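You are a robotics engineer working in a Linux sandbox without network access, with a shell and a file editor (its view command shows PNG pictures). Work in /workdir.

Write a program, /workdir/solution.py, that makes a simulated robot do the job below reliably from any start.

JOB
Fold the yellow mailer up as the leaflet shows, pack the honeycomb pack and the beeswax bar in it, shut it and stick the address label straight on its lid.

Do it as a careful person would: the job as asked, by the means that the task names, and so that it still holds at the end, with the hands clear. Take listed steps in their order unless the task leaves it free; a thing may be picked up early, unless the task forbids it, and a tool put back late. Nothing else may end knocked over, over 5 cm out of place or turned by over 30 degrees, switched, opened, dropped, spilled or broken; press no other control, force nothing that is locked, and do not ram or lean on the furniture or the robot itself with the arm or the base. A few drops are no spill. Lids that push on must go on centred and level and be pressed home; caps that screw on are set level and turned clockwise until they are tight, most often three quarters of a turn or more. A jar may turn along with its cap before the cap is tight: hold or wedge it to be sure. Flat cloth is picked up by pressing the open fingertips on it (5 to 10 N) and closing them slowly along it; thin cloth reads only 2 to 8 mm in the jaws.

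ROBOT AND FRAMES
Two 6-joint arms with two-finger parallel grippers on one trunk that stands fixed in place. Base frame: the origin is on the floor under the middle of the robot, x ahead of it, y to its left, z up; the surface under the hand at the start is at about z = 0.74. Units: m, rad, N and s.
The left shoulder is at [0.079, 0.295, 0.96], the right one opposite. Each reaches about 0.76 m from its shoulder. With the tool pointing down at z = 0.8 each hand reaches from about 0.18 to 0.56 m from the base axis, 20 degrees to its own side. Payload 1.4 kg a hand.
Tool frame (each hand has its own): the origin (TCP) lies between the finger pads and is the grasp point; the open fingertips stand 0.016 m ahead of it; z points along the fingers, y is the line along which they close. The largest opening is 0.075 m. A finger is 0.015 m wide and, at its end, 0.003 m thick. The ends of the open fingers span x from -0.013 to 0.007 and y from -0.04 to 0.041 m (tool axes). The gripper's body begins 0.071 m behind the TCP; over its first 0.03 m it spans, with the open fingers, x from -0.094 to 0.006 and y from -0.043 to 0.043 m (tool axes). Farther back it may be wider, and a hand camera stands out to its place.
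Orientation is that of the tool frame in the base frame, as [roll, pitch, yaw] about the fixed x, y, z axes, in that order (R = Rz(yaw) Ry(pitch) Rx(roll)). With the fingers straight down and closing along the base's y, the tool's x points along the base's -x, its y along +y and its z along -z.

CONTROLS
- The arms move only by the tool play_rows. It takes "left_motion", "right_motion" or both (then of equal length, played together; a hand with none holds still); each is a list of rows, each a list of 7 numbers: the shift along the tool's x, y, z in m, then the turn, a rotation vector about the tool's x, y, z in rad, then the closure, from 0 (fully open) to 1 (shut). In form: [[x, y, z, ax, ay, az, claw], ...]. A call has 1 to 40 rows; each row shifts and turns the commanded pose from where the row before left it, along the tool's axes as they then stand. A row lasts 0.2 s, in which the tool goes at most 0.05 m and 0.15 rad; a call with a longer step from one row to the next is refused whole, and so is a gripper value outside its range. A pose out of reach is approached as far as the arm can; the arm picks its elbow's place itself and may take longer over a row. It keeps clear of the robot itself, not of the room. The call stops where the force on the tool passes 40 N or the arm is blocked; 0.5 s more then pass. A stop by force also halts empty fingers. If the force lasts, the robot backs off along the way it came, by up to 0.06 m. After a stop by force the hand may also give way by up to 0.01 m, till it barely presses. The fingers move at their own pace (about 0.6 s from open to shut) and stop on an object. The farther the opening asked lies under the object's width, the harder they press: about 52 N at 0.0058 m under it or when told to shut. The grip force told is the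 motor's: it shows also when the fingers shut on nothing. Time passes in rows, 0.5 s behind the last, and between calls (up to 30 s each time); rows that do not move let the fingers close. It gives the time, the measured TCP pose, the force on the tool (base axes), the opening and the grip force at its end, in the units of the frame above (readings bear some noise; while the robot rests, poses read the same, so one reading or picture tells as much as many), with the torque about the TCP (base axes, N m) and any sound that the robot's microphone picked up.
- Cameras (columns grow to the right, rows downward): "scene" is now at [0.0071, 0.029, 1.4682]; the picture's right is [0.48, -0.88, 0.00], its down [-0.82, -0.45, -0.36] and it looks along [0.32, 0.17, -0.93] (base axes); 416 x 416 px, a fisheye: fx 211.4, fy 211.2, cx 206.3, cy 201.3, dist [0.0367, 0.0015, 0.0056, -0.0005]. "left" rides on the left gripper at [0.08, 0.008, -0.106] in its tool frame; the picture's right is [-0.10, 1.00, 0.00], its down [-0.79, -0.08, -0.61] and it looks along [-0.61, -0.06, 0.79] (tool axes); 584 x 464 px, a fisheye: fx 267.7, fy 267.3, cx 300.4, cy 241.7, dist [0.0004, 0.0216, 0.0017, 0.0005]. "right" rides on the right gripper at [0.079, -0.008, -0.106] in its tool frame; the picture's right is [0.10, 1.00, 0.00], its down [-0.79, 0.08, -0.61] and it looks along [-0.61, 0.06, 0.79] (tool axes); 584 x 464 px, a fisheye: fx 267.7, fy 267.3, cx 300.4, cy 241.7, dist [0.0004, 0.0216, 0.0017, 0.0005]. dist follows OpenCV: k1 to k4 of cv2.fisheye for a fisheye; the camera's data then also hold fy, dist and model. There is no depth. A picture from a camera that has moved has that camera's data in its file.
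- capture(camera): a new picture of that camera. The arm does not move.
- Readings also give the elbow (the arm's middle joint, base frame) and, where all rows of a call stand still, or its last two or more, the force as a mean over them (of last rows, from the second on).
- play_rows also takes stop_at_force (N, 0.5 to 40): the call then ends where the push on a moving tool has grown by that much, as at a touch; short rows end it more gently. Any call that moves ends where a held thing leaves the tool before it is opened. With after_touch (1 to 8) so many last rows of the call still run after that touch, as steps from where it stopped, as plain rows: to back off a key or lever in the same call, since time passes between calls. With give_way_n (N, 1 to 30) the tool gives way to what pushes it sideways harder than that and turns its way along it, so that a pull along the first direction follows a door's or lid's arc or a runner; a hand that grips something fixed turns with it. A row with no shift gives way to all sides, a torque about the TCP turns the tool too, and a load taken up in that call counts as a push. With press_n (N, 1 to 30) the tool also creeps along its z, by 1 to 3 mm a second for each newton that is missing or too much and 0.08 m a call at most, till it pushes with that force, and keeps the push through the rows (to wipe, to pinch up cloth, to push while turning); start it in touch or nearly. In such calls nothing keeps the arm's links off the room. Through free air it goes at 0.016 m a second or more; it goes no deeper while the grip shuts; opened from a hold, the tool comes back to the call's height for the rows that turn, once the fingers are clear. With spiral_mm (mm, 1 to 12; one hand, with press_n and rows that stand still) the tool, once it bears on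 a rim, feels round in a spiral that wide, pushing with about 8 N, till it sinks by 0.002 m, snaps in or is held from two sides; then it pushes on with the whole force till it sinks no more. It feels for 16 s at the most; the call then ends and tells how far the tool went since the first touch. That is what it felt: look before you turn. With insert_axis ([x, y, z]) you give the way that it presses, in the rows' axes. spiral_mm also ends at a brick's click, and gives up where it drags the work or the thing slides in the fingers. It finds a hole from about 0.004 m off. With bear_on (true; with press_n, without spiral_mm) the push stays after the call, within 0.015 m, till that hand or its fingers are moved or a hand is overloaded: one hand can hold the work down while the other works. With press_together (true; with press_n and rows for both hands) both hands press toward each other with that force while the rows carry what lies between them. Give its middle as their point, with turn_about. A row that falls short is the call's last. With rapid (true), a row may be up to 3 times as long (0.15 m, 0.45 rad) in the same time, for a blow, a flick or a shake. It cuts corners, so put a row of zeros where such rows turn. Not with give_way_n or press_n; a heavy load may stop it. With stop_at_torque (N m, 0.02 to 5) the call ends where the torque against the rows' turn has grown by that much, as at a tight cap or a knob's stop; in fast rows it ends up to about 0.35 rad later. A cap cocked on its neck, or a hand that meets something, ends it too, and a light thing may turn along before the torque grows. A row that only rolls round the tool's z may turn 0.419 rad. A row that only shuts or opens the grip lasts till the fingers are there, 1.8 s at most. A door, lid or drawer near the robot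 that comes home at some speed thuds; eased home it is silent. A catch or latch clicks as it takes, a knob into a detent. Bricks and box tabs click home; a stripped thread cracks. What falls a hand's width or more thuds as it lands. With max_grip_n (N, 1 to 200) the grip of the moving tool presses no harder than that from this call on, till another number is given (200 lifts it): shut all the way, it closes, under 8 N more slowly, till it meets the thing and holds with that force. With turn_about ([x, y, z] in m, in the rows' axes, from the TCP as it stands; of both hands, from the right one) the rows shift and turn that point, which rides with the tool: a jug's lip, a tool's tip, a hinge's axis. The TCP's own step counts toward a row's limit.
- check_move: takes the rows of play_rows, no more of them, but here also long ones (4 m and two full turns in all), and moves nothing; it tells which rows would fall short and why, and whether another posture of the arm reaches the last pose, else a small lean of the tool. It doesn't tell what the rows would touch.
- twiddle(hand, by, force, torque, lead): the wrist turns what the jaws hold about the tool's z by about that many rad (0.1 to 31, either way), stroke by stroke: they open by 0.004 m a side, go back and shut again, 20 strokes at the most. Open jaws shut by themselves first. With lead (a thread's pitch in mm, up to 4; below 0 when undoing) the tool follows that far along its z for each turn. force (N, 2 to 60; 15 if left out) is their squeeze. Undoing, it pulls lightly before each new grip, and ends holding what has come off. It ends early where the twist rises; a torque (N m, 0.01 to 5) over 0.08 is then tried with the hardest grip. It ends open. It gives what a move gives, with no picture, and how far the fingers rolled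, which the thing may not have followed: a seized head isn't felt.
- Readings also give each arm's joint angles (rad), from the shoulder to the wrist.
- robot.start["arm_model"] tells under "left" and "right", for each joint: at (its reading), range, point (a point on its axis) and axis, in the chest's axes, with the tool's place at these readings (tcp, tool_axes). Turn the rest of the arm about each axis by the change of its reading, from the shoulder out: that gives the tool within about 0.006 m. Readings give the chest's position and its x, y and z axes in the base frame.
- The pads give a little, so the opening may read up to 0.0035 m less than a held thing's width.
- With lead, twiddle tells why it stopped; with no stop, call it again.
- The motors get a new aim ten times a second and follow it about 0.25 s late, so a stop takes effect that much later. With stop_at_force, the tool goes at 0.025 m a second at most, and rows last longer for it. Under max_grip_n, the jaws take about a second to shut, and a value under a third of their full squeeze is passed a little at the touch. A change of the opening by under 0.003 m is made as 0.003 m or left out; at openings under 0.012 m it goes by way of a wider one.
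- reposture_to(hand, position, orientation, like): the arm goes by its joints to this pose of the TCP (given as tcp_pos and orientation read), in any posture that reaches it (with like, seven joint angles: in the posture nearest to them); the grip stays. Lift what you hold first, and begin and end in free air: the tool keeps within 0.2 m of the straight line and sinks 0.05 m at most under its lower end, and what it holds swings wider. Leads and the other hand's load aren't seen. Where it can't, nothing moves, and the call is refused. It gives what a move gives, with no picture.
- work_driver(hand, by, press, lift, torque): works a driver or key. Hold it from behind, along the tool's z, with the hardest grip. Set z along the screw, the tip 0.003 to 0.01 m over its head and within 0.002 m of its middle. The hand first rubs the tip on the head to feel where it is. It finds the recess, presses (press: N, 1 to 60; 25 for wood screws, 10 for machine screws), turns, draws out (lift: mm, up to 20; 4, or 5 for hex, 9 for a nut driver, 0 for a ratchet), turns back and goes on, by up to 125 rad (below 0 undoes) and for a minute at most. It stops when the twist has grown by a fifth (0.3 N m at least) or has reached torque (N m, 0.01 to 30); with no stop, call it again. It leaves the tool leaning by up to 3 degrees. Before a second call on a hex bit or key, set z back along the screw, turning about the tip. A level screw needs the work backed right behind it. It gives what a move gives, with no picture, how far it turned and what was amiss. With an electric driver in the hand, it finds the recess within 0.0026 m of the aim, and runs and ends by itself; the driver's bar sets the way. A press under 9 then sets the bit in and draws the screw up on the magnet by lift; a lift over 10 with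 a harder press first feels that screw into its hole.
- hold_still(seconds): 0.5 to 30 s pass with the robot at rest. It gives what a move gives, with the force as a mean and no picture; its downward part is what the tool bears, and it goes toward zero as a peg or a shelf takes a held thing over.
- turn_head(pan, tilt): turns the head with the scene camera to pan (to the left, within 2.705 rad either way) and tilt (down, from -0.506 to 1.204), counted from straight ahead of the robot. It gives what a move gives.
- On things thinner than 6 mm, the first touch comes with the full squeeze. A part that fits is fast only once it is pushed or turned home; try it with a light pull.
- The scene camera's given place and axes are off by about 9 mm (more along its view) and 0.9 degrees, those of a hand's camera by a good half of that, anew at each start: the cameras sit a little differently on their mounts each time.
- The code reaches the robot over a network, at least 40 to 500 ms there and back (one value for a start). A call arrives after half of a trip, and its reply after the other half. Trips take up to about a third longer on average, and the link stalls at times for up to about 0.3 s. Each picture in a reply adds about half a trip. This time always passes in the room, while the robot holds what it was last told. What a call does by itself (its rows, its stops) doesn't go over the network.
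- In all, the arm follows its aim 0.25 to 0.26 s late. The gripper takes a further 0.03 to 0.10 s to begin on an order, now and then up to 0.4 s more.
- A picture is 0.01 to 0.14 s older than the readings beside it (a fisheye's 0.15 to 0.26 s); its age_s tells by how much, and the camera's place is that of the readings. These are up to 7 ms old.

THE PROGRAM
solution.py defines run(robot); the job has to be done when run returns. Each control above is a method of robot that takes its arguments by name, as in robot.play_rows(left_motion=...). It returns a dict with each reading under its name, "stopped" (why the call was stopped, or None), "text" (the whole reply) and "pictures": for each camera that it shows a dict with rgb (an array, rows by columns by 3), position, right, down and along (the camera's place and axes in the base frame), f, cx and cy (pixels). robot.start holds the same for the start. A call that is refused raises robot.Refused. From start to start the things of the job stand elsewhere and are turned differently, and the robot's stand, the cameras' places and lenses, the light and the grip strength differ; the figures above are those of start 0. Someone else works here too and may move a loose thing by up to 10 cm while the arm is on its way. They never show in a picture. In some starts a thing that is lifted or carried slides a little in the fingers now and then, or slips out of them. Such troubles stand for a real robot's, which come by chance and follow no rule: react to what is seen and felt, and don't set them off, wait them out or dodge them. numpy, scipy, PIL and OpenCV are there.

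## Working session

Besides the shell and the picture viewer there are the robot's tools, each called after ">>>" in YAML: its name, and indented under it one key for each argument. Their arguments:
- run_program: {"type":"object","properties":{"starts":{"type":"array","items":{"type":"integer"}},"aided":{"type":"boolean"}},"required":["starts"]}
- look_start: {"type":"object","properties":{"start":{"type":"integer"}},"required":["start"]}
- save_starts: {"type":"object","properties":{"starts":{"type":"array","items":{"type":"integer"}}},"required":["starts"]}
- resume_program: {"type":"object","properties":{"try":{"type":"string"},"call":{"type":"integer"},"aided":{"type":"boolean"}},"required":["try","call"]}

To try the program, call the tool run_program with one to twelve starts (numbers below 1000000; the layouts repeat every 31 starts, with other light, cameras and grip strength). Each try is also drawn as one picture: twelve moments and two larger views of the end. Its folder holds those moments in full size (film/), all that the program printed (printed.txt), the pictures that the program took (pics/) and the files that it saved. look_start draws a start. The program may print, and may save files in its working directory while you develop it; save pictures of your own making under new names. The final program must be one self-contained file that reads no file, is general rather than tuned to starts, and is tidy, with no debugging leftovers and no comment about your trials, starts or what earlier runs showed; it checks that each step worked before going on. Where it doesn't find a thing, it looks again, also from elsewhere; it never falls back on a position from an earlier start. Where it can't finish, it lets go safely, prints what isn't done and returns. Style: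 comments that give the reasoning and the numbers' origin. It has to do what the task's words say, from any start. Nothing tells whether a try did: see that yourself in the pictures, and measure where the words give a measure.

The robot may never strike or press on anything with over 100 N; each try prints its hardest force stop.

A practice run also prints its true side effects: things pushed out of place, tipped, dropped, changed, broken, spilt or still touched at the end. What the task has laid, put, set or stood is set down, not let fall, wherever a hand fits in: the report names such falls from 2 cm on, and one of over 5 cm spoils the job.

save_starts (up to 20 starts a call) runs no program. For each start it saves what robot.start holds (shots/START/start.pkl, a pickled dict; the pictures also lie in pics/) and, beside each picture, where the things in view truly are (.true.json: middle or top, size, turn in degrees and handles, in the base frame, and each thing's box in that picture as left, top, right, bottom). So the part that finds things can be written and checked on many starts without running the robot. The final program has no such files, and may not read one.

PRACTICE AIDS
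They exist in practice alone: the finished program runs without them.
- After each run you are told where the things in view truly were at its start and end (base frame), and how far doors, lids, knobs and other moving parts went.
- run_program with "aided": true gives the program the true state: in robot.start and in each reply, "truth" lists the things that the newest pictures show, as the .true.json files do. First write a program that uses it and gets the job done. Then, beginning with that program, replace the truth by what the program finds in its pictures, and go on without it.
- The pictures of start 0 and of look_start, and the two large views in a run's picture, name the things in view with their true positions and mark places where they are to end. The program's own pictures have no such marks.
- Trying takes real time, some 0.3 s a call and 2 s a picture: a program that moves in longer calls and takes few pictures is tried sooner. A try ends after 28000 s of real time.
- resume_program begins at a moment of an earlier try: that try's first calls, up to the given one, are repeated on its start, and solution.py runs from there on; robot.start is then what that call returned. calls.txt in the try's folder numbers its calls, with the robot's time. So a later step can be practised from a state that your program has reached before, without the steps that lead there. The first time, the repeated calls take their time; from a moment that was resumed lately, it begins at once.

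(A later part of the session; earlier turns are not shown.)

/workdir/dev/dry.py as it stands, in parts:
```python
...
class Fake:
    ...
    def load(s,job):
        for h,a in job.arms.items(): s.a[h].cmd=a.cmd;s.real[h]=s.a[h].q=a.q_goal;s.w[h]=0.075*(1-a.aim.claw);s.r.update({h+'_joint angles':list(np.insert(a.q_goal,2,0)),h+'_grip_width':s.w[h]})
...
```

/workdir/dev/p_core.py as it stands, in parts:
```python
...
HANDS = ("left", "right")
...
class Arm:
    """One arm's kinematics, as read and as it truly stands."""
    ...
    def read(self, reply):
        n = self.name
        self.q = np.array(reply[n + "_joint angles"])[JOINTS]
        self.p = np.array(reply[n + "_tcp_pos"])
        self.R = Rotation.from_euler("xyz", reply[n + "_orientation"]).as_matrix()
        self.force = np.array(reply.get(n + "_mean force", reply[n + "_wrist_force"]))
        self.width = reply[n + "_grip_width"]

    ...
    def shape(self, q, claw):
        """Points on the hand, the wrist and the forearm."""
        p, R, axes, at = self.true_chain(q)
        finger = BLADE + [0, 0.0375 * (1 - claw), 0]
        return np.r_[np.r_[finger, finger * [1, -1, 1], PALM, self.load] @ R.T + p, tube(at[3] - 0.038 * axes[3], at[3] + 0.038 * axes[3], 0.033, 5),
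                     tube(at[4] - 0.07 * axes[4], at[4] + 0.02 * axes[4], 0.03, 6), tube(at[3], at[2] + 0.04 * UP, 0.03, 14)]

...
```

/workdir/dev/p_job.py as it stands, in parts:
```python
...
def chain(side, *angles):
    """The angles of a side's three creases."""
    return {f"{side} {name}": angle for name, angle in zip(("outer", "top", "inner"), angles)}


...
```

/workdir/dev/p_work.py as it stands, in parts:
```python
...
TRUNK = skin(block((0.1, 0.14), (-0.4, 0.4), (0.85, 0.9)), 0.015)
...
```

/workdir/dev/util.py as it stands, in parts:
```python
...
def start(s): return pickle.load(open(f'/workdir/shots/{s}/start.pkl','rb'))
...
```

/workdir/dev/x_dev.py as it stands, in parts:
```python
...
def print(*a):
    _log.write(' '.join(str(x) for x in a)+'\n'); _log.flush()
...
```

```bash
cd /workdir/dev; W=210 ./lg.sh 63:21 | head -90; cat sm.sh lg.sh
```

```text
== find 0 0 0
 look (435,-75,-101) err(13.4,24.3,0.3) found0.94 moved(-15,-75,-101)
 look (435,-75,-101) err(13.5,24.3,0.3) found0.94 moved(-14,-24,-0)
 look (435,-75,-101) err(13.5,24.2,0.3) found0.94 moved(-14,-24,-0)
 cal 19 res 0 worst 1.08
 gauge -3 -9 -0.8
 look (432,-85,-101) err(0.2,0.2,0.2) found0.96 moved(-0,-0,0)
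 spot scene feeder (560,-342,84) score0.77 found1.00 err(5.0,1.4,0.4)
 spot scene label (512,-337,83) score0.85 found1.00 err(-0.3,1.7,0.1)
 spot scene bar (278,104,41) score0.71 found1.00 err(0.3,-2.7,0.0)
 spot scene pack (487,280,91) score0.86 found1.00 err(1.8,-1.0,2.1)
stations [((0.38), (-0.005)), ((0.38), (-0.005)), ((0.39), (0.07))]
23 done
== bring 70 44 108
grip (0, 1) (0, -1)
 spot left pack (486,281,89) score0.91 found0.70 err(0.5,-0.2,-0.5)
26 taken l:[-368 -17 10] lag[1 1 3] F[0 -0 1] w56 g22
27 carrying l:[-368 -19 21] lag[1 0 -1] F[-0 4 -3] w56 g23
28 carrying l:[-411 -43 21] lag[0 2 -0] F[1 -6 -0] w56 g22
30 down l:[-411 -44 10] lag[0 1 3] F[1 -4 6] w56 g22
grip (0, -1) (0, -1)
 spot left bar (274,105,41) score0.85 found0.63 err(-3.2,-1.0,0.1)
35 taken l:[-154 -191 8] lag[2 0 1] F[-0 -0 0] w29 g26
36 carrying l:[-154 -191 21] lag[1 0 -0] F[0 2 -3] w29 g26
37 carrying l:[-414 -170 20] lag[-1 0 -1] F[-1 1 -1] w29 g26
39 down l:[-413 -170 10] lag[-1 0 3] F[0 -2 6] w29 g26
45 dragged l:[-199 -21 0] lag[-2 -2 -2] F[1 2 7] w0 g41 r:[35 -64 1] lag[-7 22 -1] F[1 -2 0] w0 g41 M(20,-7,-6)
 look (373,-25,-96) err(0.9,1.1,0.0) found0.76 moved(20,-7,-6)
 look (367,-11,-94) err(1.5,1.0,0.1) found0.76 moved(6,-13,-4)
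 look (372,-7,-92) err(1.0,0.7,0.2) found0.75 moved(2,-8,-2)
 look (372,-10,-91) err(1.1,0.9,0.1) found0.93 moved(5,-8,-1)
55 dragged l:[-203 38 0] lag[-5 6 -2] F[1 -2 6] w0 g41 r:[28 -73 -0] lag[0 13 -2] F[2 -4 3] w0 g41 M(-3,3,-0)
 look (383,-1,-90) err(1.2,0.2,0.0) found0.80 moved(-4,3,-0)
 look (366,-10,-90) err(-0.2,2.9,0.0) found0.80 moved(5,-14,0)
 look (385,-1,-92) err(1.2,0.5,0.1) found0.81 moved(-4,5,-2)
 look (368,-9,-89) err(0.7,1.1,0.0) found0.94 moved(4,-12,1)
65 dragged l:[-141 -12 0] lag[-4 14 -2] F[2 2 3] w0 g40 r:[88 107 0] lag[-0 13 -2] F[1 -7 6] w0 g41 M(-1,9,2)
 look (389,-4,-88) err(1.1,0.3,0.1) found0.66 moved(-1,9,2)
 look (359,-4,-90) err(1.7,4.4,0.5) found0.69 moved(-1,-21,0)
 look (359,-5,-90) err(0.6,0.2,-0.1) found0.93 moved(-1,-4,-0)
73 dragged l:[-135 -8 0] lag[-0 17 -1] F[-0 0 1] w0 g40 r:[93 109 0] lag[3 15 -2] F[1 -6 5] w0 g40 M(-0,6,1)
 look (386,-5,-89) err(1.0,0.2,0.1) found0.65 moved(-0,6,1)
 look (361,-2,-90) err(1.4,1.4,0.1) found0.68 moved(-3,-19,-0)
 look (364,-3,-91) err(1.3,0.4,0.5) found0.92 moved(-0,1,-1)
81 dragged l:[-105 106 1] lag[-0 12 -1] F[-1 -7 4] w0 g41 r:[124 -13 -0] lag[4 12 -2] F[-0 0 5] w0 g41 M(-2,8,-2)
 look (388,-3,-92) err(0.9,-0.1,0.1) found0.69 moved(-2,8,-2)
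 look (364,-6,-90) err(0.3,3.7,-0.3) found0.65 moved(1,-16,0)
 look (386,-3,-90) err(1.0,0.4,-0.0) found0.69 moved(-2,6,-0)
 look (365,-4,-91) err(1.4,0.8,-0.3) found0.92 moved(-1,-15,-1)
91 dragged l:[-106 104 0] lag[-1 10 -1] F[-0 -5 6] w0 g41 r:[123 -12 -0] lag[3 13 -2] F[2 -5 4] w0 g41 M(-2,6,-2)
 look (386,-3,-92) err(0.8,0.5,0.0) found0.69 moved(-2,6,-2)
 look (366,-6,-90) err(0.5,0.6,0.0) found0.65 moved(1,-14,0)
 look (389,-3,-91) err(0.7,-0.5,0.0) found0.70 moved(-2,9,-1)
 look (364,-4,-91) err(1.0,0.9,0.0) found0.93 moved(-1,-16,-1)
101 dragged l:[-108 107 0] lag[-3 13 -1] F[-0 -7 4] w0 g40 r:[124 -7 0] lag[4 19 -2] F[-0 -4 3] w0 g41 M(-2,10,-1)
 look (390,-3,-91) err(0.9,0.4,-0.0) found0.68 moved(-2,10,-1)
 look (357,-5,-90) err(0.5,2.2,-0.1) found0.65 moved(0,-23,0)
 look (360,-5,-90) err(1.1,1.1,0.1) found0.92 moved(-1,1,-0)
109 dragged l:[-137 -7 0] lag[-2 18 -2] F[-0 -3 2] w0 g41 r:[92 107 0] lag[2 13 -2] F[2 -8 4] w0 g41 M(1,7,1)
 look (388,-6,-89) err(1.2,-0.4,-0.0) found0.64 moved(1,8,1)
 look (358,-1,-91) err(2.0,2.9,0.4) found0.69 moved(-4,-22,-1)
 look (361,-3,-91) err(1.0,0.4,0.1) found0.92 moved(-0,0,-0)
117 dragged l:[-107 107 1] lag[-2 13 -1] F[-0 -6 4] w0 g41 r:[125 -4 0] lag[4 21 -2] F[1 -4 2] w0 g40 M(-2,7,-2)
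 look (387,-3,-92) err(0.8,0.2,0.1) found0.69 moved(-2,7,-2)
 look (362,-4,-91) err(0.8,1.3,0.2) found0.65 moved(-1,-18,-1)
 look (362,-4,-91) err(1.0,0.6,0.2) found0.93 moved(-1,-1,-0)
125 dragged l:[-107 102 0] lag[-2 8 -1] F[1 1 8] w0 g40 r:[122 -6 0] lag[2 19 -2] F[1 -4 2] w0 g41 M(-2,5,-2)
 look (385,-3,-92) err(1.1,0.3,0.1) found0.71 moved(-2,5,-2)
 look (363,-5,-90) err(0.6,2.3,0.2) found0.65 moved(0,-17,-0)
 look (391,1,-92) err(0.6,0.2,0.0) found0.65 moved(-6,11,-2)
 look (389,1,-92) err(1.3,0.2,0.4) found0.93 moved(-0,-2,-0)
134 dragged l:[-196 13 2] lag[-2 -12 -0] F[-0 -0 0] w0 g41 r:[44 -101 -0] lag[11 -8 -2] F[-3 3 4] w0 g41 M(1,-6,1)
 look (373,-6,-89) err(0.8,1.2,-0.0) found0.80 moved(1,-7,1)
 look (393,-0,-93) err(0.9,0.2,0.2) found0.79 moved(-5,13,-3)
 look (365,-10,-88) err(0.9,0.9,-0.0) found0.80 moved(5,-15,2)
 look (367,-10,-89) err(0.8,0.7,-0.0) found0.92 moved(-1,1,-0)
143 dragged l:[-141 -12 0] lag[-4 13 -2] F[1 0 5] w0 g40 r:[88 105 0] lag[-0 11 -2] F[0 0 5] w0 g41 M(-2,8,1)
 look (388,-3,-89) err(1.5,0.4,0.2) found0.66 moved(-2,8,1)
 look (362,-6,-90) err(1.1,1.3,0.1) found0.66 moved(1,-18,-0)
 look (363,-6,-91) err(1.1,0.5,0.5) found0.92 moved(-1,-0,-1)
151 dragged l:[-107 102 0] lag[-1 8 -2] F[-0 -7 7] w0 g41 r:[119 -3 0] lag[-0 22 -1] F[0 -4 2] w0 g40 M(-2,4,-2)
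 look (384,-3,-92) err(1.2,0.4,0.2) found0.72 moved(-2,4,-2)
 look (369,-6,-90) err(0.6,0.7,0.1) found0.68 moved(1,-11,0)
 look (388,-0,-92) err(1.1,-0.4,0.2) found0.69 moved(-5,8,-2)
 look (364,-8,-90) err(0.8,0.5,0.3) found0.92 moved(3,-16,0)
161 dragged l:[-140 -13 -0] lag[-4 12 -2] F[-0 -4 6] w0 g41 r:[89 111 0] lag[0 17 -1] F[2 -7 3] w0 g41 M(-1,7,1)
 look (387,-4,-89) err(1.5,0.1,0.2) found0.67 moved(-1,7,1)
 look (356,-3,-91) err(1.6,3.1,0.3) found0.70 moved(-2,-24,-1)
 look (360,-4,-91) err(0.9,1.1,-0.0) found0.93 moved(-1,1,0)
FAILED Unfinished('the blank could not be slid into place')
# sm.sh RUN : anomalies of all starts of a run, by stage
for d in /workdir/runs/$(printf %03d $1)_start*; do echo "--- ${d##*start}: $(awk '/^== /{s=$2; if(s=="DONE")print "DONE",$3; next} /RETRY|AGAIN|FAILED|tight|stopped|MOVED|nudged|out of reach|>> /{ if($0 !~ /heard: click(, click)*$/) print s":"$0}' $d/log.txt | sed -E 's/np.float64//g; s/ +/ /g; s/stopped: stopped in row [0-9]+//; s/\(the readings.*//; s/approached as far as the arm can//' | cut -c1-${W:-120} | uniq | tr '\n' ';')"; done
# compact log of a run: lg.sh RUN:START [from-stage [to-stage]] 
d=$(ls -d /workdir/runs/$(printf %03d ${1%%:*})_start${1##*:})
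awk -v a="${2:-find}" -v b="${3:-zzz}" '/^== /{if(p&&s==b)exit; s=$2; if(s==a)p=1} p' $d/log.txt | grep -v "${X:-^pitch\|^hold\| let \|located$}" | sed -E 's/([0-9])\.[0-9]? /\1 /g; s/([0-9])\.[0-9]?\]/\1]/g; s/\[ +/[/g; s/ +/ /g; s/ \]/]/g; s/ w0 g3[0-9]//g; s/np.float64//g' | cut -c1-${W:-190}
```

```bash
cd /workdir/dev; W=210 ./lg.sh 63:23 | head -70; ls ../runs/063_start21 ../runs/063_start21/film | head -50
```

```text
== find 0 0 0
 look (359,-12,-89) err(-10.8,-0.4,-0.2) found0.92 moved(-91,-12,-89)
 look (359,-12,-89) err(-10.8,-0.4,-0.2) found0.92 moved(11,0,0)
 look (359,-12,-89) err(-10.8,-0.4,-0.2) found0.92 moved(11,0,0)
 cal 19 res 0.56 worst 0.87
 gauge -2 -1 -0.4
 look (357,-13,-90) err(-0.1,0.0,0.0) found0.93 moved(0,0,-0)
 spot scene feeder (418,-353,55) score0.75 found1.00 err(1.7,1.7,-0.1)
 spot scene label (379,-326,55) score0.86 found1.00 err(-1.4,4.1,0.3)
 spot scene bar (333,306,157) score0.63 found1.00 err(0.7,-3.2,-0.8)
 spot scene pack (348,437,61) score0.80 found1.00 err(1.8,-2.6,0.7)
stations [((0.4), (-0.025)), ((0.4), (0.075)), ((0.39), (0.07))]
23 done
== bring 81 44 123
27 dragged l:[-73 -61 0] lag[-0 9 -2] F[-2 -4 5] r:[153 41 1] lag[1 8 -1] F[-1 -1 7] M(-1,2,2)
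 look (402,-24,-88) err(0.0,0.1,0.1) found0.66 moved(-1,2,2)
 look (394,-23,-92) err(-0.3,0.3,0.2) found0.65 moved(-2,-6,-2)
 look (403,-26,-89) err(-0.2,-0.0,0.1) found0.70 moved(1,3,1)
 look (389,-22,-92) err(-0.3,0.4,0.3) found0.92 moved(-3,-11,-2)
37 dragged l:[-192 42 1] lag[0 8 -1] F[-0 0 6] r:[36 -82 -0] lag[4 4 -2] F[-0 -4 6] M(3,4,-2)
 look (404,-28,-92) err(-0.1,0.1,0.2) found0.81 moved(3,4,-2)
 look (390,-25,-90) err(0.0,0.2,0.0) found0.80 moved(-0,-10,-0)
 look (407,-25,-90) err(-0.2,-0.0,0.1) found0.79 moved(0,7,-0)
 look (389,-24,-89) err(0.3,0.2,-0.4) found0.91 moved(-1,-11,1)
47 dragged l:[-108 -79 0] lag[-3 6 -2] F[-2 -4 6] r:[123 40 0] lag[3 6 -1] F[0 -6 8] M(-1,6,1)
 look (406,-24,-89) err(0.0,-0.1,0.3) found0.62 moved(-1,6,1)
 look (390,-24,-90) err(-0.3,0.1,0.1) found0.61 moved(-1,-10,-0)
 look (408,-26,-89) err(-0.0,0.0,0.1) found0.64 moved(1,8,1)
 look (386,-23,-91) err(-0.2,0.4,0.5) found0.93 moved(-2,-14,-1)
57 dragged l:[-195 43 1] lag[-1 9 -1] F[0 -0 8] r:[35 -79 -0] lag[4 6 -2] F[1 -5 5] M(1,4,-1)
 look (404,-26,-91) err(-0.1,0.1,0.2) found0.80 moved(1,4,-1)
 look (389,-25,-89) err(-0.2,0.6,-0.0) found0.80 moved(0,-11,1)
 look (408,-24,-92) err(0.1,-0.1,0.1) found0.79 moved(-1,8,-2)
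 look (388,-27,-89) err(-0.7,0.5,0.0) found0.93 moved(2,-12,1)
67 dragged l:[-109 -75 0] lag[-3 10 -2] F[0 -0 4] r:[120 42 0] lag[1 8 -1] F[1 -6 8] M(-2,7,1)
 look (407,-23,-89) err(-0.0,-0.0,0.2) found0.63 moved(-2,7,1)
 look (383,-26,-90) err(-0.4,1.5,-0.0) found0.62 moved(1,-17,0)
 look (385,-27,-90) err(-0.4,0.6,0.4) found0.90 moved(1,1,-0)
75 dragged l:[-198 42 1] lag[-3 8 -1] F[-0 -6 8] r:[31 -78 -0] lag[2 7 -2] F[1 -4 6] M(0,4,-1)
 look (404,-25,-91) err(-0.0,-0.0,0.1) found0.79 moved(0,4,-1)
 look (388,-27,-89) err(-0.1,0.5,-0.1) found0.79 moved(2,-12,1)
 look (406,-25,-92) err(0.1,0.1,0.1) found0.78 moved(-0,6,-2)
 look (387,-28,-89) err(-0.4,0.7,-0.1) found0.93 moved(3,-13,1)
85 dragged l:[-109 -77 -0] lag[-3 9 -2] F[-0 -5 6] r:[119 44 1] lag[0 10 -1] F[1 -4 7] M(-2,8,1)
 look (408,-23,-89) err(-0.1,0.2,0.1) found0.63 moved(-2,8,1)
 look (386,-26,-90) err(-0.3,0.9,-0.0) found0.60 moved(1,-14,-0)
 look (410,-24,-89) err(0.0,-0.3,0.1) found0.62 moved(-1,10,1)
 look (385,-25,-90) err(0.0,0.2,-0.2) found0.91 moved(0,-15,-0)
95 dragged l:[-196 45 1] lag[-1 11 -1] F[-0 -6 7] r:[34 -76 0] lag[3 9 -2] F[0 -4 4] M(1,6,-1)
 look (406,-26,-91) err(-0.3,-0.1,0.1) found0.81 moved(1,6,-1)
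 look (385,-26,-89) err(-0.0,1.0,-0.0) found0.77 moved(1,-15,1)
 look (407,-25,-92) err(0.0,-0.0,-0.0) found0.78 moved(-0,7,-2)
 look (387,-27,-89) err(-0.4,0.2,-0.1) found0.93 moved(2,-13,1)
105 dragged l:[-109 -74 0] lag[-3 11 -2] F[-1 -4 6] r:[120 45 1] lag[1 11 -1] F[0 -5 6] M(-2,9,1)
 look (409,-23,-89) err(-0.0,-0.0,0.1) found0.63 moved(-2,9,1)
 look (379,-27,-91) err(-0.6,2.6,0.3) found0.63 moved(2,-21,-1)
 look (381,-26,-90) err(-0.0,-0.1,-0.5) found0.92 moved(0,-1,0)
113 dragged l:[-197 49 1] lag[-2 15 -1] F[-0 -1 4] r:[32 -75 0] lag[2 10 -2] F[1 -3 5] M(1,6,-2)
 look (406,-26,-92) err(-0.0,-0.1,0.1) found0.79 moved(1,6,-2)
 look (386,-28,-89) err(-0.3,0.4,-0.0) found0.78 moved(3,-14,1)
 look (405,-24,-92) err(0.2,0.1,0.1) found0.80 moved(-1,5,-2)
 look (387,-28,-89) err(-0.2,0.3,-0.0) found0.93 moved(3,-13,1)
123 dragged l:[-110 -74 -0] lag[-4 11 -2] F[-0 -6 5] r:[120 46 1] lag[1 12 -1] F[1 -6 6] M(-2,9,1)
 look (409,-23,-89) err(-0.1,-0.1,0.1) found0.62 moved(-2,9,1)
 look (382,-25,-90) err(-0.1,1.7,0.1) found0.60 moved(0,-18,-0)
 look (384,-25,-90) err(0.4,0.4,0.2) found0.92 moved(0,0,-0)
131 dragged l:[-197 48 1] lag[-2 14 -1] F[0 2 6] r:[32 -78 0] lag[2 7 -2] F[2 -5 5] M(0,5,-1)
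 look (405,-25,-91) err(0.1,0.2,0.1) found0.81 moved(0,5,-1)
 look (385,-27,-88) err(-0.3,0.9,-0.2) found0.80 moved(2,-15,2)
 look (408,-24,-92) err(0.0,-0.3,0.0) found0.80 moved(-1,8,-2)
../runs/063_start21:
calls.txt
film
film.png
log.txt
pics
plan.pkl
printed.txt
rec.pkl
solution.py
state_bring.pkl
state_find.pkl
views.pkl

../runs/063_start21/film:
00_0s.png
01_79s.png
02_148s.png
03_223s.png
04_270s.png
05_315s.png
06_344s.png
07_368s.png
08_390s.png
09_413s.png
10_435s.png
11_450s.png
```

```bash
cd /workdir/dev; for s in 4 6 15 17 18 20 24 26 28 29; do echo "--- $s"; W=150 ./lg.sh 63:$s bring bring | grep -E "dragged|look|stopped|RETRY" | sed -E 's/ w0 g4[0-9]//g; s/ err\([^)]*\) found[0-9.]*//' | head -16; done
```

```text
--- 4
27 dragged l:[-191 -22 0] lag[0 4 -1] F[-3 -5 6] r:[35 13 -0] lag[2 0 -3] F[-3 6 9] M(-2,1,1)
 look (391,-48,-89) moved(-2,1,1)
 look (389,-50,-91) moved(-0,-1,-1)
 look (388,-50,-91) moved(-0,-1,-1)
 look (388,-50,-91) moved(-0,-0,-1)
 look (388,-50,-91) moved(-0,-0,-1)
 look (388,-50,-91) moved(-0,-0,-1)
 look (388,-50,-91) moved(-0,-0,-1)
--- 6
27 dragged l:[70 124 0] lag[8 -6 -1] F[-3 5 7] r:[-131 -14 0] lag[-7 -0 -2] F[1 -1 5] M(9,22,6)
 look (449,-71,36) moved(7,24,6)
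34 dragged l:[-30 214 0] lag[10 3 -2] F[-6 1 4] r:[-137 -21 1] lag[-0 5 -0] F[0 0 0] M(33,22,18)
 look (464,-104,8) moved(33,22,18)
41 dragged l:[-102 176 0] lag[1 7 -2] F[-5 -3 6] r:[-10 -79 1] lag[-6 -4 -1] F[2 1 1] M(18,16,16)
 look (429,-110,-24) moved(19,16,16)
48 dragged l:[-103 175 0] lag[1 7 -2] F[-3 -5 7] r:[-39 -92 1] lag[-5 -3 -1] F[1 3 0] M(20,16,8)
 look (411,-96,-42) moved(21,17,8)
55 dragged l:[-185 29 0] lag[-4 10 -2] F[-0 -5 6] r:[109 -13 1] lag[-6 1 -1] F[0 -1 0] M(5,6,5)
 look (406,-30,-85) moved(5,6,5)
 look (401,-27,-89) moved(2,1,1)
 look (401,-25,-90) moved(0,1,0)
 look (401,-26,-89) moved(1,-1,1)
 look (401,-26,-89) moved(-0,-0,0)
 look (401,-26,-89) moved(-0,-0,0)
 look (401,-26,-89) moved(-0,-0,0)
--- 15
45 dragged l:[6 -91 0] lag[2 -1 -1] F[-1 1 3] r:[73 177 -0] lag[0 8 -2] F[5 -4 7] M(-18,9,-7)
 look (430,5,-137) moved(-18,9,-7)
52 dragged l:[-101 -95 1] lag[0 -2 -1] F[-0 3 3] r:[126 26 0] lag[4 7 -2] F[-1 -1 6] M(-7,9,-7)
 look (409,-68,-97) moved(-7,9,-7)
 look (405,-76,-92) moved(1,5,-2)
 look (401,-75,-91) moved(0,1,-1)
 look (400,-75,-91) moved(1,-1,0)
 look (400,-75,-91) moved(1,-0,0)
 look (400,-75,-91) moved(1,-0,0)
 look (400,-75,-91) moved(1,-0,0)
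 look (400,-75,-91) moved(1,-0,0)
--- 17
27 dragged l:[-84 157 -0] lag[2 6 -3] F[-6 -4 7] r:[92 -4 0] lag[2 -0 -2] F[0 6 9] M(5,-1,3)
 look (352,-30,-66) moved(4,-1,4)
34 dragged l:[-172 14 -1] lag[-5 11 -3] F[2 -4 6] r:[87 44 0] lag[-0 11 -2] F[3 -8 7] M(0,-2,6)
 look (413,5,-84) moved(0,-2,6)
 look (410,4,-91) moved(1,-5,-1)
 look (421,4,-90) moved(1,6,0)
 look (407,3,-88) moved(2,-8,2)
44 dragged l:[-110 -79 -1] lag[-4 6 -3] F[-0 -5 5] r:[119 9 0] lag[1 5 -2] F[2 -4 7] M(-2,6,1)
 look (421,7,-89) moved(-2,6,1)
 look (400,2,-90) moved(3,-15,-0)
 look (403,3,-90) moved(0,3,-0)
52 dragged l:[-199 48 -0] lag[-3 14 -3] F[-0 -5 5] r:[30 -82 0] lag[0 3 -2] F[3 -7 10] M(0,7,-1)
 look (423,5,-91) moved(0,8,-1)
 look (407,4,-89) moved(1,-8,1)
 look (422,5,-91) moved(-0,7,-1)
 look (408,4,-88) moved(1,-7,2)
--- 18
27 dragged l:[19 -58 1] lag[0 1 -1] F[-5 1 8] r:[85 201 0] lag[-0 4 -1] F[6 -4 7] M(-16,10,-14)
 look (379,148,-144) moved(-16,9,-14)
34 dragged l:[-191 -38 1] lag[1 -5 -0] F[-2 4 5] r:[126 22 0] lag[4 4 -2] F[-0 -6 8] M(-1,4,-5)
 look (394,71,-95) moved(-1,4,-5)
 look (393,74,-89) moved(-4,3,1)
 look (384,69,-95) moved(1,-6,-5)
 look (384,69,-95) moved(-1,-1,-0)
43 dragged l:[-195 -35 0] lag[-0 -1 -1] F[0 5 7] r:[36 -71 0] lag[4 -0 -2] F[-0 -3 8]
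 look (390,69,-91) moved(1,-0,-1)
 look (389,69,-91) moved(-1,-1,-0)
 look (389,69,-91) moved(-0,-1,-0)
 look (389,69,-91) moved(-0,-1,-0)
 look (389,69,-91) moved(-1,-1,-0)
 look (389,69,-91) moved(-1,-1,-0)
--- 20
45 dragged l:[127 16 1] lag[4 -0 -1] F[-4 -2 5] r:[-88 189 -0] lag[-10 -3 -2] F[5 5 5] M(-10,6,-6)
 look (454,141,153) moved(-9,6,-7)
52 dragged l:[88 -79 1] lag[-2 6 -1] F[1 -2 2] r:[94 175 -0] lag[-7 7 -2] F[6 -2 5] M(-13,10,-7)
 look (458,152,-158) moved(-11,8,-8)
59 dragged l:[-84 -96 1] lag[2 -4 -1] F[-3 3 6] r:[201 37 -0] lag[4 4 -3] F[-0 -2 6] M(-1,2,-5)
 look (428,102,-125) moved(-1,1,-5)
stopped: None ["right hand out of reach, approached as far as the arm can: row 16 (row 16: the arm would meet the robot's body; short by 0.026 m and 0
stopped: None ["right hand out of reach, approached as far as the arm can: row 1 (row 1: the arm would meet the robot's body; short by 0.026 m and 0.0
stopped: None ["right hand out of reach, approached as far as the arm can: row 1 (row 1: the arm would meet the robot's body; short by 0.009 m and 0.0
stopped: None ["right hand out of reach, approached as far as the arm can: row 1 (row 1: the arm would meet the robot's body; short by 0.008 m and 0.0
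stopped: None ["right hand out of reach, approached as far as the arm can: row 1 (row 1: the arm would meet the robot's body; short by 0.009 m and 0.0
stopped: None ["right hand out of reach, approached as far as the arm can: row 1 (row 1: the arm would meet the robot's body; short by 0.009 m and 0.0
stopped: None ["right hand out of reach, approached as far as the arm can: row 1 (row 1: the arm would meet the robot's body; short by 0.014 m and 0.0
stopped: None ["right hand out of reach, approached as far as the arm can: row 1 (row 1: the arm would meet the robot's body; short by 0.014 m and 0.0
stopped: None ["right hand out of reach, approached as far as the arm can: row 1 (row 1: the arm would meet the robot's body; short by 0.013 m and 0.0
stopped: None ["right hand out of reach, approached as far as the arm can: row 1 (row 1: the arm would meet the robot's body; short by 0.013 m and 0.0
--- 24
36 dragged l:[-100 -93 0] lag[1 -1 -1] F[-0 0 8] r:[155 20 -0] lag[3 1 -3] F[0 -4 7] M(1,2,-2)
 look (413,68,-132) moved(1,3,-2)
43 dragged l:[-183 -40 1] lag[-2 -6 -1] F[0 4 6] r:[94 11 -0] lag[4 7 -3] F[-1 -0 7] M(-3,-20,-8)
 look (400,28,-98) moved(-3,-20,-8)
 look (413,23,-92) moved(2,-7,-2)
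 look (418,25,-91) moved(0,-2,-1)
 look (418,25,-91) moved(-0,-1,-0)
 look (418,25,-91) moved(0,-1,-0)
 look (418,25,-91) moved(0,-1,-0)
 look (418,25,-91) moved(0,-1,-0)
 look (418,25,-91) moved(0,-1,-0)
--- 26
 look (357,30,-73) moved(0,-0,0)
41 dragged l:[-186 34 0] lag[4 3 -1] F[-0 -2 2] r:[36 -34 -0] lag[3 8 -3] F[-0 -3 6] M(-8,-16,11)
 look (389,23,-79) moved(-8,-16,11)
 look (387,24,-79) moved(-2,-2,-0)
48 dragged l:[-196 -19 0] lag[-2 6 -2] F[0 -5 7] r:[35 -19 -1] lag[2 8 -3] F[-5 1 7] M(-5,2,7)
 look (407,20,-83) moved(-5,2,7)
 look (398,18,-88) moved(-3,-7,2)
 look (407,17,-89) moved(-2,2,1)
 look (407,17,-88) moved(-1,-1,1)
 look (407,17,-88) moved(-1,0,0)
 look (407,17,-88) moved(-1,0,0)
 look (407,17,-88) moved(-1,0,0)
 look (407,17,-88) moved(-1,0,0)
--- 28
36 dragged l:[-176 -36 0] lag[1 -3 -2] F[-1 5 8] r:[29 114 -0] lag[1 6 -3] F[4 -4 7] M(1,-14,-4)
 look (354,77,-133) moved(1,-14,-3)
43 dragged l:[-100 -94 1] lag[2 -1 -1] F[-0 2 5] r:[124 27 -0] lag[2 8 -2] F[0 -6 5] M(-2,-7,-4)
 look (393,12,-94) moved(-2,-7,-4)
 look (401,11,-90) moved(-1,1,0)
 look (400,12,-90) moved(-1,-1,-0)
 look (400,12,-90) moved(-0,-1,0)
 look (400,12,-90) moved(-0,-1,0)
 look (400,12,-90) moved(-0,-1,0)
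 look (400,12,-90) moved(-0,-1,0)
--- 29
36 dragged l:[-94 107 -0] lag[8 14 -2] F[-4 -3 4] r:[42 -96 2] lag[0 -4 -0] F[0 2 2] M(-8,7,9)
 look (347,-29,-51) moved(-9,6,9)
43 dragged l:[-139 43 -0] lag[-3 9 -3] F[-1 -5 7] r:[147 41 1] lag[-0 7 -1] F[3 -7 6] M(-2,-1,6)
 look (379,-13,-84) moved(-2,-1,6)
 look (375,-15,-94) moved(-0,-5,-4)
 look (380,-16,-84) moved(1,-0,6)
 look (378,-15,-85) moved(0,-2,-1)
52 dragged l:[-201 -19 -0] lag[-5 6 -2] F[-0 -7 6] r:[33 16 1] lag[2 1 -1] F[-2 2 8] M(1,-0,3)
 look (380,-16,-87) moved(1,-0,3)
 look (378,-15,-88) moved(0,-2,2)
 look (381,-15,-89) moved(-0,1,1)
 look (380,-15,-88) moved(-0,-1,1)
 look (380,-15,-88) moved(-1,-0,0)
 look (380,-15,-88) moved(-1,-0,0)
 look (380,-15,-88) moved(-1,-0,0)
 look (380,-15,-88) moved(-1,-0,0)
```

```bash
cd /workdir/dev; W=260 ./lg.sh 63:15 pack pack | head -50; grep -h "would meet" ../runs/06[0-3]_start*/log.txt | sed -E 's/row [0-9]+//g; s/[0-9]\.[0-9]+/N/g' | sort | uniq -c; grep -c "would meet" ../runs/06[0-3]_start*/log.txt | grep -v ":0"
```

```text
== pack 859 358 1083
276 pinched l:[-95 -20 33] lag[-0 -0 -0] F[-0 -1 1] w8 g58 M(2,-1,0)
277 carried l:[-92 -17 33] lag[2 2 -0] F[1 2 0] w8 g58 M(6,2,0) tilt1
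 look (392,65,-89) err(2.6,1.6,-0.5) found0.91 moved(5,2,1) Rt90/81
 look (392,65,-89) err(2.9,2.0,-0.5) found0.91 moved(-3,-2,1) Rt90/81
tight left 0.78
grip (40, -1) (40, -1)
 spot left bar (462,386,-0) score0.86 found0.94 err(-2.6,1.5,-0.0)
283 taken l:[-323 68 6] lag[-0 -1 -0] F[0 -0 0] w29 g23 M(-3,-2,-0)
284 carrying l:[-323 68 19] lag[-0 -1 -2] F[0 -0 -3] w29 g23 M(-3,-2,-0)
285 carrying l:[39 2 80] lag[-2 -1 -1] F[-1 -2 1] w29 g22 M(-2,-2,0)
287 down l:[42 3 9] lag[0 -0 0] F[1 0 2] w29 g23 M(-3,-2,-0) front=89
 look (392,65,-89) err(3.0,1.9,-0.4) found0.90 moved(-3,-2,1) Rt90/81
tight left 0.36
grip (40, -1) (40, -1)
stopped: None ["left hand out of reach, approached as far as the arm can: row 11 (row 11: the arm would meet the robot's body; short by 0.025 m and 0.087 rad)"]
stopped: None ["left hand out of reach, approached as far as the arm can: row 1 (row 1: the arm would meet the robot's body; short by 0.021 m and 0.087 rad)"]
stopped: None ["left hand out of reach, approached as far as the arm can: row 1 (row 1: the arm would meet the robot's body; short by 0.023 m and 0.105 rad)"]
 spot left pack (311,304,-0) score0.89 found0.62 err(-3.1,2.7,0.2)
stopped: None ["left hand out of reach, approached as far as the arm can: row 1 (row 1: the arm would meet the robot's body; short by 0.008 m and 0.035 rad)"]
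stopped: None ["left hand out of reach, approached as far as the arm can: row 1 (row 1: the arm would meet the robot's body; short by 0.009 m and 0.035 rad)"]
stopped: None ["left hand out of reach, approached as far as the arm can: row 1 (row 1: the arm would meet the robot's body; short by 0.008 m and 0.035 rad)"]
stopped: None ["left hand out of reach, approached as far as the arm can: row 1 (row 1: the arm would meet the robot's body; short by 0.009 m and 0.035 rad)"]
stopped: None ["left hand out of reach, approached as far as the arm can: row 1 (row 1: the arm would meet the robot's body; short by 0.028 m and 0.052 rad)"]
stopped: None ["left hand out of reach, approached as far as the arm can: row 1 (row 1: the arm would meet the robot's body; short by 0.028 m and 0.052 rad)"]
stopped: None ["left hand out of reach, approached as far as the arm can: row 1 (row 1: the arm would meet the robot's body; short by 0.029 m and 0.052 rad)"]
stopped: None ["left hand out of reach, approached as far as the arm can: row 1 (row 1: the arm would meet the robot's body; short by 0.029 m and 0.052 rad)"]
331 taken l:[-260 -62 61] lag[0 0 0] F[0 -0 0] w0 g8 M(-3,-2,-0)
stopped: None ["left hand out of reach, approached as far as the arm can: row 1 (row 1: the arm would meet the robot's body; short by 0.014 m and 0.017 rad)"]
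stopped: None ["left hand out of reach, approached as far as the arm can: row 1 (row 1: the arm would meet the robot's body; short by 0.014 m and 0.017 rad)"]
stopped: None ["left hand out of reach, approached as far as the arm can: row 1 (row 1: the arm would meet the robot's body; short by 0.014 m and 0.017 rad)"]
stopped: None ["left hand out of reach, approached as far as the arm can: row 1 (row 1: the arm would meet the robot's body; short by 0.014 m and 0.017 rad)"]
AGAIN the fingers have missed the pack
 look (392,65,-89) err(3.0,1.9,-0.5) found0.90 moved(-3,-2,0) Rt90/81
 spot scene pack (318,302,0) score0.86 found1.00 err(3.6,1.1,0.3)
tight left 0.35
grip (40, -1) (40, -1)
stopped: None ["left hand out of reach, approached as far as the arm can: row 10 (row 10: the arm would meet the robot's body; short by 0.004 m and 0.017 rad)"]
stopped: None ["left hand out of reach, approached as far as the arm can: row 1 (row 1: the arm would meet the robot's body; short by 0.027 m and 0.105 rad)"]
stopped: None ["left hand out of reach, approached as far as the arm can: row 1 (row 1: the arm would meet the robot's body; short by 0.026 m and 0.105 rad)"]
stopped: None ["left hand out of reach, approached as far as the arm can: row 1 (row 1: the arm would meet the robot's body; short by 0.025 m and 0.105 rad)"]
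 spot left pack (311,303,-0) score0.89 found0.62 err(-2.9,2.0,0.1)
stopped: None ["left hand out of reach, approached as far as the arm can: row 1 (row 1: the arm would meet the robot's body; short by 0.01 m and 0.035 rad)"]
stopped: None ["left hand out of reach, approached as far as the arm can: row 1 (row 1: the arm would meet the robot's body; short by 0.009 m and 0.035 rad)"]
stopped: None ["left hand out of reach, approached as far as the arm can: row 1 (row 1: the arm would meet the robot's body; short by 0.01 m and 0.035 rad)"]
stopped: None ["left hand out of reach, approached as far as the arm can: row 1 (row 1: the arm would meet the robot's body; short by 0.01 m and 0.035 rad)"]
stopped: None ["left hand out of reach, approached as far as the arm can: row 1 (row 1: the arm would meet the robot's body; short by 0.029 m and 0.052 rad)"]
stopped: None ["left hand out of reach, approached as far as the arm can: row 1 (row 1: the arm would meet the robot's body; short by 0.028 m and 0.052 rad)"]
stopped: None ["left hand out of reach, approached as far as the arm can: row 1 (row 1: the arm would meet the robot's body; short by 0.028 m and 0.052 rad)"]
stopped: None ["left hand out of reach, approached as far as the arm can: row 1 (row 1: the arm would meet the robot's body; short by 0.029 m and 0.052 rad)"]
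    106 stopped: None ["left hand out of reach, approached as far as the arm can:  (: the arm would meet the robot's body; short by N m and N rad)"]
     10 stopped: None ["right hand out of reach, approached as far as the arm can:  (: the arm would meet the robot's body; short by N m and N rad)"]
      6 stopped: None ['left hand out of reach, approached as far as the arm can:  (: the arm would meet the other arm; short by N m and N rad)']
      6 stopped: None ['right hand out of reach, approached as far as the arm can:  (: the arm would meet the other arm; short by N m and N rad)']
../runs/062_start13/log.txt:10
../runs/063_start15/log.txt:106
../runs/063_start20/log.txt:10
../runs/063_start29/log.txt:2
```

```bash
cd /workdir/dev; W=260 ./lg.sh 63:20 bring bring | tail -n +14 | cut -c1-250 | uniq | head -50; W=260 ./lg.sh 63:29 rbe rbe | cut -c1-250 | uniq | head -40
```

```text
45 dragged l:[127 16 1] lag[4 -0 -1] F[-4 -2 5] w0 g41 r:[-88 189 -0] lag[-10 -3 -2] F[5 5 5] M(-10,6,-6)
 look (454,141,153) err(-0.4,-0.3,0.5) found0.78 moved(-9,6,-7)
 spot scene feeder (510,-223,260) score0.60 found1.00 err(4.5,3.3,0.6)
 spot scene label (463,-215,80) score0.85 found1.00 err(0.8,3.7,0.3)
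52 dragged l:[88 -79 1] lag[-2 6 -1] F[1 -2 2] w0 g41 r:[94 175 -0] lag[-7 7 -2] F[6 -2 5] M(-13,10,-7)
 look (458,152,-158) err(0.2,0.5,0.8) found0.84 moved(-11,8,-8)
59 dragged l:[-84 -96 1] lag[2 -4 -1] F[-3 3 6] w0 g41 r:[201 37 -0] lag[4 4 -3] F[-0 -2 6] M(-1,2,-5)
 look (428,102,-125) err(0.5,0.4,0.3) found0.88 moved(-1,1,-5)
stopped: None ["right hand out of reach, approached as far as the arm can: row 16 (row 16: the arm would meet the robot's body; short by 0.026 m and 0.07 rad)"]
stopped: None ["right hand out of reach, approached as far as the arm can: row 1 (row 1: the arm would meet the robot's body; short by 0.026 m and 0.087 rad)"]
stopped: None ["right hand out of reach, approached as far as the arm can: row 1 (row 1: the arm would meet the robot's body; short by 0.009 m and 0.017 rad)"]
stopped: None ["right hand out of reach, approached as far as the arm can: row 1 (row 1: the arm would meet the robot's body; short by 0.008 m and 0.017 rad)"]
stopped: None ["right hand out of reach, approached as far as the arm can: row 1 (row 1: the arm would meet the robot's body; short by 0.009 m and 0.017 rad)"]
stopped: None ["right hand out of reach, approached as far as the arm can: row 1 (row 1: the arm would meet the robot's body; short by 0.014 m and 0.017 rad)"]
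stopped: None ["right hand out of reach, approached as far as the arm can: row 1 (row 1: the arm would meet the robot's body; short by 0.013 m and 0.017 rad)"]
85 dragged l:[-122 88 4] lag[0 0 0] F[-0 -1 -0] w0 g41 r:[119 -79 29] lag[0 0 0] F[0 -0 1] M(-32,29,-35)
 look (429,102,-125) err(0.3,-0.2,0.3) found0.59 moved(-32,29,-35)
stopped: stopped in row 4 (right hand): the force on the tool passed its limit at 40 N (the readings are from after the stop); the commanded pose is now the measured one []
 look (416,97,-120) err(0.1,0.5,-0.1) found0.87 moved(11,-7,5)
RETRY a hand has met something in its way ()
96 dragged l:[-179 -28 0] lag[-0 5 -2] F[-2 4 11] w0 g41 r:[86 -29 -0] lag[8 -1 -3] F[0 -4 5] M(-1,-1,-8)
 look (399,71,-98) err(0.3,0.8,0.4) found0.70 moved(-1,-1,-8)
 look (399,72,-90) err(0.7,0.7,0.5) found0.73 moved(-2,-1,-0)
 look (398,73,-91) err(0.5,1.0,0.4) found0.93 moved(-2,-2,-1)
 look (398,73,-91) err(0.6,1.1,0.4) found0.93 moved(-1,-1,-0)
 look (398,73,-91) err(0.5,1.1,0.4) found0.93 moved(-1,-1,-0)
 look (398,73,-91) err(0.6,1.0,0.4) found0.93 moved(-1,-1,-0)
 look (398,73,-91) err(0.5,1.0,0.4) found0.93 moved(-1,-1,-0)
 cal 34 res 0.64 worst 1.09
 gauge 1 -1 0.4
115 done
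== rbe 226 123 318
75 touch l:[-68 30 -0] lag[1 0 5] F[-2 -4 6]
76 press l:[-69 30 -2] lag[0 0 -0] F[1 1 21]
 look (382,-17,-89) err(-0.5,-0.1,0.3) found0.83 moved(0,-0,-0)
79 touch r:[157 82 0] lag[0 0 4] F[1 -3 7]
80 pushed r:[146 83 2] lag[-1 1 1] F[10 -4 0] w31 g5 l:[-64 29 -2] lag[5 -0 0] F[-7 2 19]
81 cracked r:[133 83 38] lag[-0 1 -3] F[4 5 2] w30 g2 Rbe=42
84 raised r:[125 81 25] lag[-3 -0 -2] F[2 -1 -0] Rbe=49
stopped: None ['right hand out of reach, approached as far as the arm can: row 9 (row 9: the arm would meet the other arm; short by 0.01 m and 0 rad)']
88 folded r:[58 82 19] lag[2 0 0] F[3 -4 1] Rbe=157
stopped: None ['right hand out of reach, approached as far as the arm can: row 1 (row 1: the arm would meet the other arm; short by 0.008 m and 0 rad)']
 states [5 0 -18 -21 -17]
 look (382,-18,-89) err(-1.0,0.0,0.2) found0.90 moved(1,0,-0)
97 done Rbe=94
```

```bash
cd /workdir/dev; cat lib.py | head -60; cat > t_body.py <<'EOF'
from lib import *
import pickle,sys
for run,s,hand,rng in (('063',15,'left',range(288,336)),('063',20,'right',range(60,90))):
    rec=pickle.load(open(f'../runs/{run}_start{s}/rec.pkl','rb'))
    st=pickle.load(open(f'../shots/{s}/start.pkl','rb'))
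    arm=Arm(hand,st)
    T=cKDTree(TRUNK); last=None
    for i in rng:
        r=rec['rec'][i]; q=r['q'][hand]
        if last is not None and np.abs(q-last).max()<0.01: continue
        last=q
        P=arm.shape(q,1-r['w'][hand]/0.075); d,k=T.query(P); j=d.argmin()
        p,R,ax,at=arm.chain(q)
        # nearest to own shoulder column
        print(s,i,'tip',np.round(p*1000),'gap',round(d[j]*1000),'at',np.round(P[j]*1000),'j4',np.round(at[3]*1000),'j5',np.round(at[4]*1000),'minx',np.round(P[P[:,0].argmin()]*1000), np.round(np.degrees(q)))
EOF
python3 t_body.py
```

```text
import pickle,json,glob,sys,time,numpy as np,cv2
from PIL import Image
for _f in('p_core.py','p_box.py','p_see.py','p_plan.py'): exec(compile(open('/workdir/dev/'+_f).read(),_f,'exec'))
from util import sheet,truth,start,load
np.set_printoptions(precision=1,suppress=True,linewidth=170)
def rawview(p): return View(p,np.array(p['position']),Rotation.from_matrix(np.c_[p['right'],p['down'],p['along']]).as_matrix())
def draw(v,*things,k=2,crop=None):
    im=cv2.resize(v.lens['rgb'],None,fx=k,fy=k,interpolation=cv2.INTER_CUBIC)
    for t in things:
        mix,at,n=v.outline(t.bodies())
        for a in at: cv2.circle(im,tuple(np.int32(((a+.5)*k-.5)*16)),12,(255,0,0),-1,cv2.LINE_AA,4)
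    return im if crop is None else im[crop[1]*k:crop[3]*k,crop[0]*k:crop[2]*k]
def wrap(a,m=360): return (a+m/2)%m-m/2Traceback (most recent call last):
  File "/workdir/dev/t_body.py", line 7, in <module>
    T=cKDTree(TRUNK); last=None
              ^^^^^
NameError: name 'TRUNK' is not defined
```

```bash
cd /workdir/dev; sed -i "s/^import pickle,sys$/import pickle,sys\nexec(open('p_work.py').read())/" t_body.py; python3 t_body.py
```

```text
15 288 tip [396.  27. 766.] gap 112 at [234.  43. 811.] j4 [302.  49. 989.] j5 [351.  -1. 942.] minx [ 156.  173. 1198.] [ 46.  36. 114.   1. 118.  41.]
15 289 tip [397.  28. 836.] gap 95 at [235.  44. 881.] j4 [ 303.   51. 1058.] j5 [ 351.    1. 1012.] minx [ 130.  188. 1227.] [ 46.  26. 111.  15. 118.  41.]
15 290 tip [215. 517. 988.] gap 150 at [212. 511. 972.] j4 [ 253.  549. 1227.] j5 [ 276.  579. 1152.] minx [  75.  368. 1258.] [-52.   9.  93.  79.  91. -10.]
15 291 tip [317. 324. 813.] gap 20 at [158. 325. 869.] j4 [ 217.  315. 1035.] j5 [291. 322. 997.] minx [  25.  308. 1245.] [ -5.  -7. 158.  -6.  90.  -1.]
20 60 tip [371. -84. 790.] gap 129 at [ 269. -137.  907.] j4 [ 401. -134. 1025.] j5 [ 446. -113.  957.] minx [ 195. -215. 1195.] [ 26.  36. 104.  32.  77.  28.]
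20 62 tip [ 223. -528.  985.] gap 161 at [ 220. -522.  969.] j4 [ 254. -554. 1226.] j5 [ 279. -586. 1153.] minx [  77. -372. 1260.] [-53.  10.  92.  77.  90. -11.]
20 64 tip [320. -48. 790.] gap 32 at [159. -32. 841.] j4 [ 224. -113. 1005.] j5 [273. -57. 966.] minx [ 100. -221. 1240.] [ 49.  18. 140. -13. 111.  49.]
20 86 tip [351. -95. 764.] gap 70 at [192. -85. 821.] j4 [ 250. -166.  976.] j5 [ 313. -122.  942.] minx [ 132. -227. 1234.] [ 35.  23. 145. -26.  99.  39.]
```

```bash
cd /workdir/dev; cat > t_gap.py <<'EOF'
from lib import *
import pickle,sys,collections
exec(open('p_work.py').read())
T=cKDTree(TRUNK); A=collections.defaultdict(list); B=collections.defaultdict(list)
for d in sorted(glob.glob('../runs/06[23]_start*')):
    s=int(d.split('start')[1]); rec=pickle.load(open(d+'/rec.pkl','rb'))
    st=pickle.load(open(f'../shots/{s%31}/start.pkl','rb'))
    arms={h:Arm(h,st) for h in HANDS}
    m={};t={}
    for i,r in enumerate(rec['rec']):
        P={h:arms[h].shape(r['q'][h],1-r['w'][h]/0.075) for h in HANDS}
        g=min(cKDTree(P['left']).query(P['right'],distance_upper_bound=0.06)[0].min(),0.06); k=min(T.query(np.vstack(list(P.values())),distance_upper_bound=0.06)[0].min(),0.06)
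        m[r['tag']]=min(m.get(r['tag'],(1,0)),(g,i)); t[r['tag']]=min(t.get(r['tag'],(1,0)),(k,i))
    for k in m: A[k].append(round(m[k][0]*1000)); B[k].append(round(t[k][0]*1000))
    if s in(29,13): print(s,{k:(round(v[0]*1000),v[1]) for k,v in m.items()})
for k in A: print(k,'hands',sorted(A[k])[:8],'trunk',sorted(B[k])[:5])
EOF
python3 t_gap.py; grep -B3 -A1 "would meet" ../runs/062_start13/log.txt | cut -c1-200 | head -30; grep -h "^tight" ../runs/063_start*/log.txt | sort | uniq -c | sort -k4 -n | head -40
```

```text
13 {'find': (60, 0), 'bring': (60, 24), 'rbe': (43, 70), 'front': (34, 85), 'lfe': (46, 116), 'lbe': (45, 136), 'rfe': (36, 151), 'lr': (42, 199), 'rr': (38, 241), 'pack': (60, 252), 'rw': (60, 279), 'lw': (60, 291), 'tuck': (60, 303), 'close': (34, 345), 'label': (0, 394)}
29 {'find': (60, 0), 'bring': (60, 24), 'rbe': (22, 89), 'front': (46, 106), 'lfe': (35, 140), 'lbe': (50, 162), 'rfe': (18, 177), 'lr': (26, 217), 'rr': (33, 259), 'pack': (60, 270), 'rw': (60, 297), 'lw': (60, 309), 'tuck': (60, 321), 'close': (25, 365), 'turn': (60, 372), 'label': (16, 391)}
find hands [60, 60, 60, 60, 60, 60, 60, 60] trunk [37, 39, 39, 39, 39]
bring hands [60, 60, 60, 60, 60, 60, 60, 60] trunk [32, 32, 41, 48, 50]
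rbe hands [21, 22, 30, 34, 36, 36, 37, 38] trunk [60, 60, 60, 60, 60]
front hands [21, 23, 31, 34, 36, 38, 41, 45] trunk [23, 31, 35, 37, 39]
lfe hands [28, 32, 35, 39, 41, 42, 43, 43] trunk [60, 60, 60, 60, 60]
lbe hands [39, 42, 43, 45, 45, 48, 48, 48] trunk [60, 60, 60, 60, 60]
rfe hands [17, 18, 19, 24, 24, 26, 30, 32] trunk [60, 60, 60, 60, 60]
lr hands [24, 26, 30, 30, 32, 33, 33, 37] trunk [60, 60, 60, 60, 60]
rr hands [26, 28, 28, 32, 32, 33, 38, 41] trunk [40, 41, 42, 43, 47]
pack hands [60, 60, 60, 60, 60, 60, 60, 60] trunk [19, 33, 35, 39, 43]
rw hands [60, 60, 60, 60, 60, 60, 60, 60] trunk [60, 60, 60, 60, 60]
lw hands [60, 60, 60, 60, 60, 60, 60, 60] trunk [48, 60, 60, 60, 60]
tuck hands [60, 60, 60, 60, 60, 60, 60, 60] trunk [53, 56, 56, 59, 60]
close hands [20, 23, 25, 31, 32, 32, 34, 34] trunk [60, 60, 60, 60, 60]
label hands [0, 7, 12, 16, 18, 21, 22, 23] trunk [20, 32, 34, 36, 38]
turn hands [60, 60, 60, 60, 60, 60, 60, 60] trunk [45, 50, 51, 52, 52]
363 press l:[20.4 16.6 56.4] lag[-0.6 -5.4 -1.9] F[-0.4  1.2 12.6] w0.0 g36 M(-1,-1,0) lid=91
365 back r:[ 19.9 -63.6  74.5] lag[-1.1  1.4 -1.1] F[-4.6  2.  -2.2] M(-1,-1,0)
tight travel right 0.15 0.21
stopped: None ['right hand out of reach, approached as far as the arm can: row 3 (row 3: the arm would meet the other arm; short by 0.006 m and 0.0 rad)']
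stopped: None ['right hand out of reach, approached as far as the arm can: row 1 (row 1: the arm would meet the other arm; short by 0.045 m and 0.017 rad)']
stopped: None ['right hand out of reach, approached as far as the arm can: row 1 (row 1: the arm would meet the other arm; short by 0.04 m and 0.0 rad)']
stopped: None ['right hand out of reach, approached as far as the arm can: row 1 (row 1: the arm would meet the other arm; short by 0.042 m and 0.0 rad)']
383 touch l:[24.1  8.2 58.1] lag[3.1 0.2 5.1] F[-0.6 -0.4  5.1] w0.0 g36 M(-1,-1,0)
--
395 press l:[ 13.6 -32.   55.8] lag[-7.4 -4.  -6.4] F[0.5 0.6 5.6] w0.0 g36 M(-1,-1,0)
397 touch l:[ 25.8 -40.8  64.8] lag[ 4.8 -3.8  7.8] F[-1.1  1.2  7.3] w0.0 g35 M(-1,-1,0)
398 press l:[ 13.7 -43.4  58.4] lag[-7.3 -6.4 -5.8] F[0.  5.  6.6] w0.0 g36 M(-1,-1,0)
stopped: None ['left hand out of reach, approached as far as the arm can: row 1 (row 1: the arm would meet the other arm; short by 0.004 m and 0.0 rad)']
stopped: None ['left hand out of reach, approached as far as the arm can: row 1 (row 1: the arm would meet the other arm; short by 0.007 m and 0.0 rad)']
408 touch l:[24. 31. 66.] lag[0. 0. 0.] F[-0.1 -1.7 -0.6] w0.0 g35 M(-1,-1,0)
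stopped: None ['left hand out of reach, approached as far as the arm can: row 2 (row 2: the arm would meet the other arm; short by 0.004 m and 0.017 rad)']
stopped: None ['left hand out of reach, approached as far as the arm can: row 3 (row 3: the arm would meet the other arm; short by 0.004 m and 0.017 rad)']
stopped: None ['left hand out of reach, approached as far as the arm can: row 3 (row 3: the arm would meet the other arm; short by 0.003 m and 0.017 rad)']
stopped: None ['left hand out of reach, approached as far as the arm can: row 2 (row 2: the arm would meet the other arm; short by 0.004 m and 0.017 rad)']
423 press l:[21.2 30.4 64.5] lag[-0.  -0.  -0.1] F[-0.1 -0.7  0.4] w0.0 g35 M(-1,-1,0)
      3 tight left 0.3
      6 tight left 0.35
      1 tight left 0.36
      1 tight left 0.57
      1 tight left 0.59
      2 tight left 0.62
      1 tight left 0.63
      1 tight left 0.64
      1 tight left 0.65
      1 tight left 0.68
      1 tight left 0.69
      1 tight left 0.7
      1 tight left 0.71
      9 tight left 0.72
      1 tight left 0.76
      9 tight left 0.78
```

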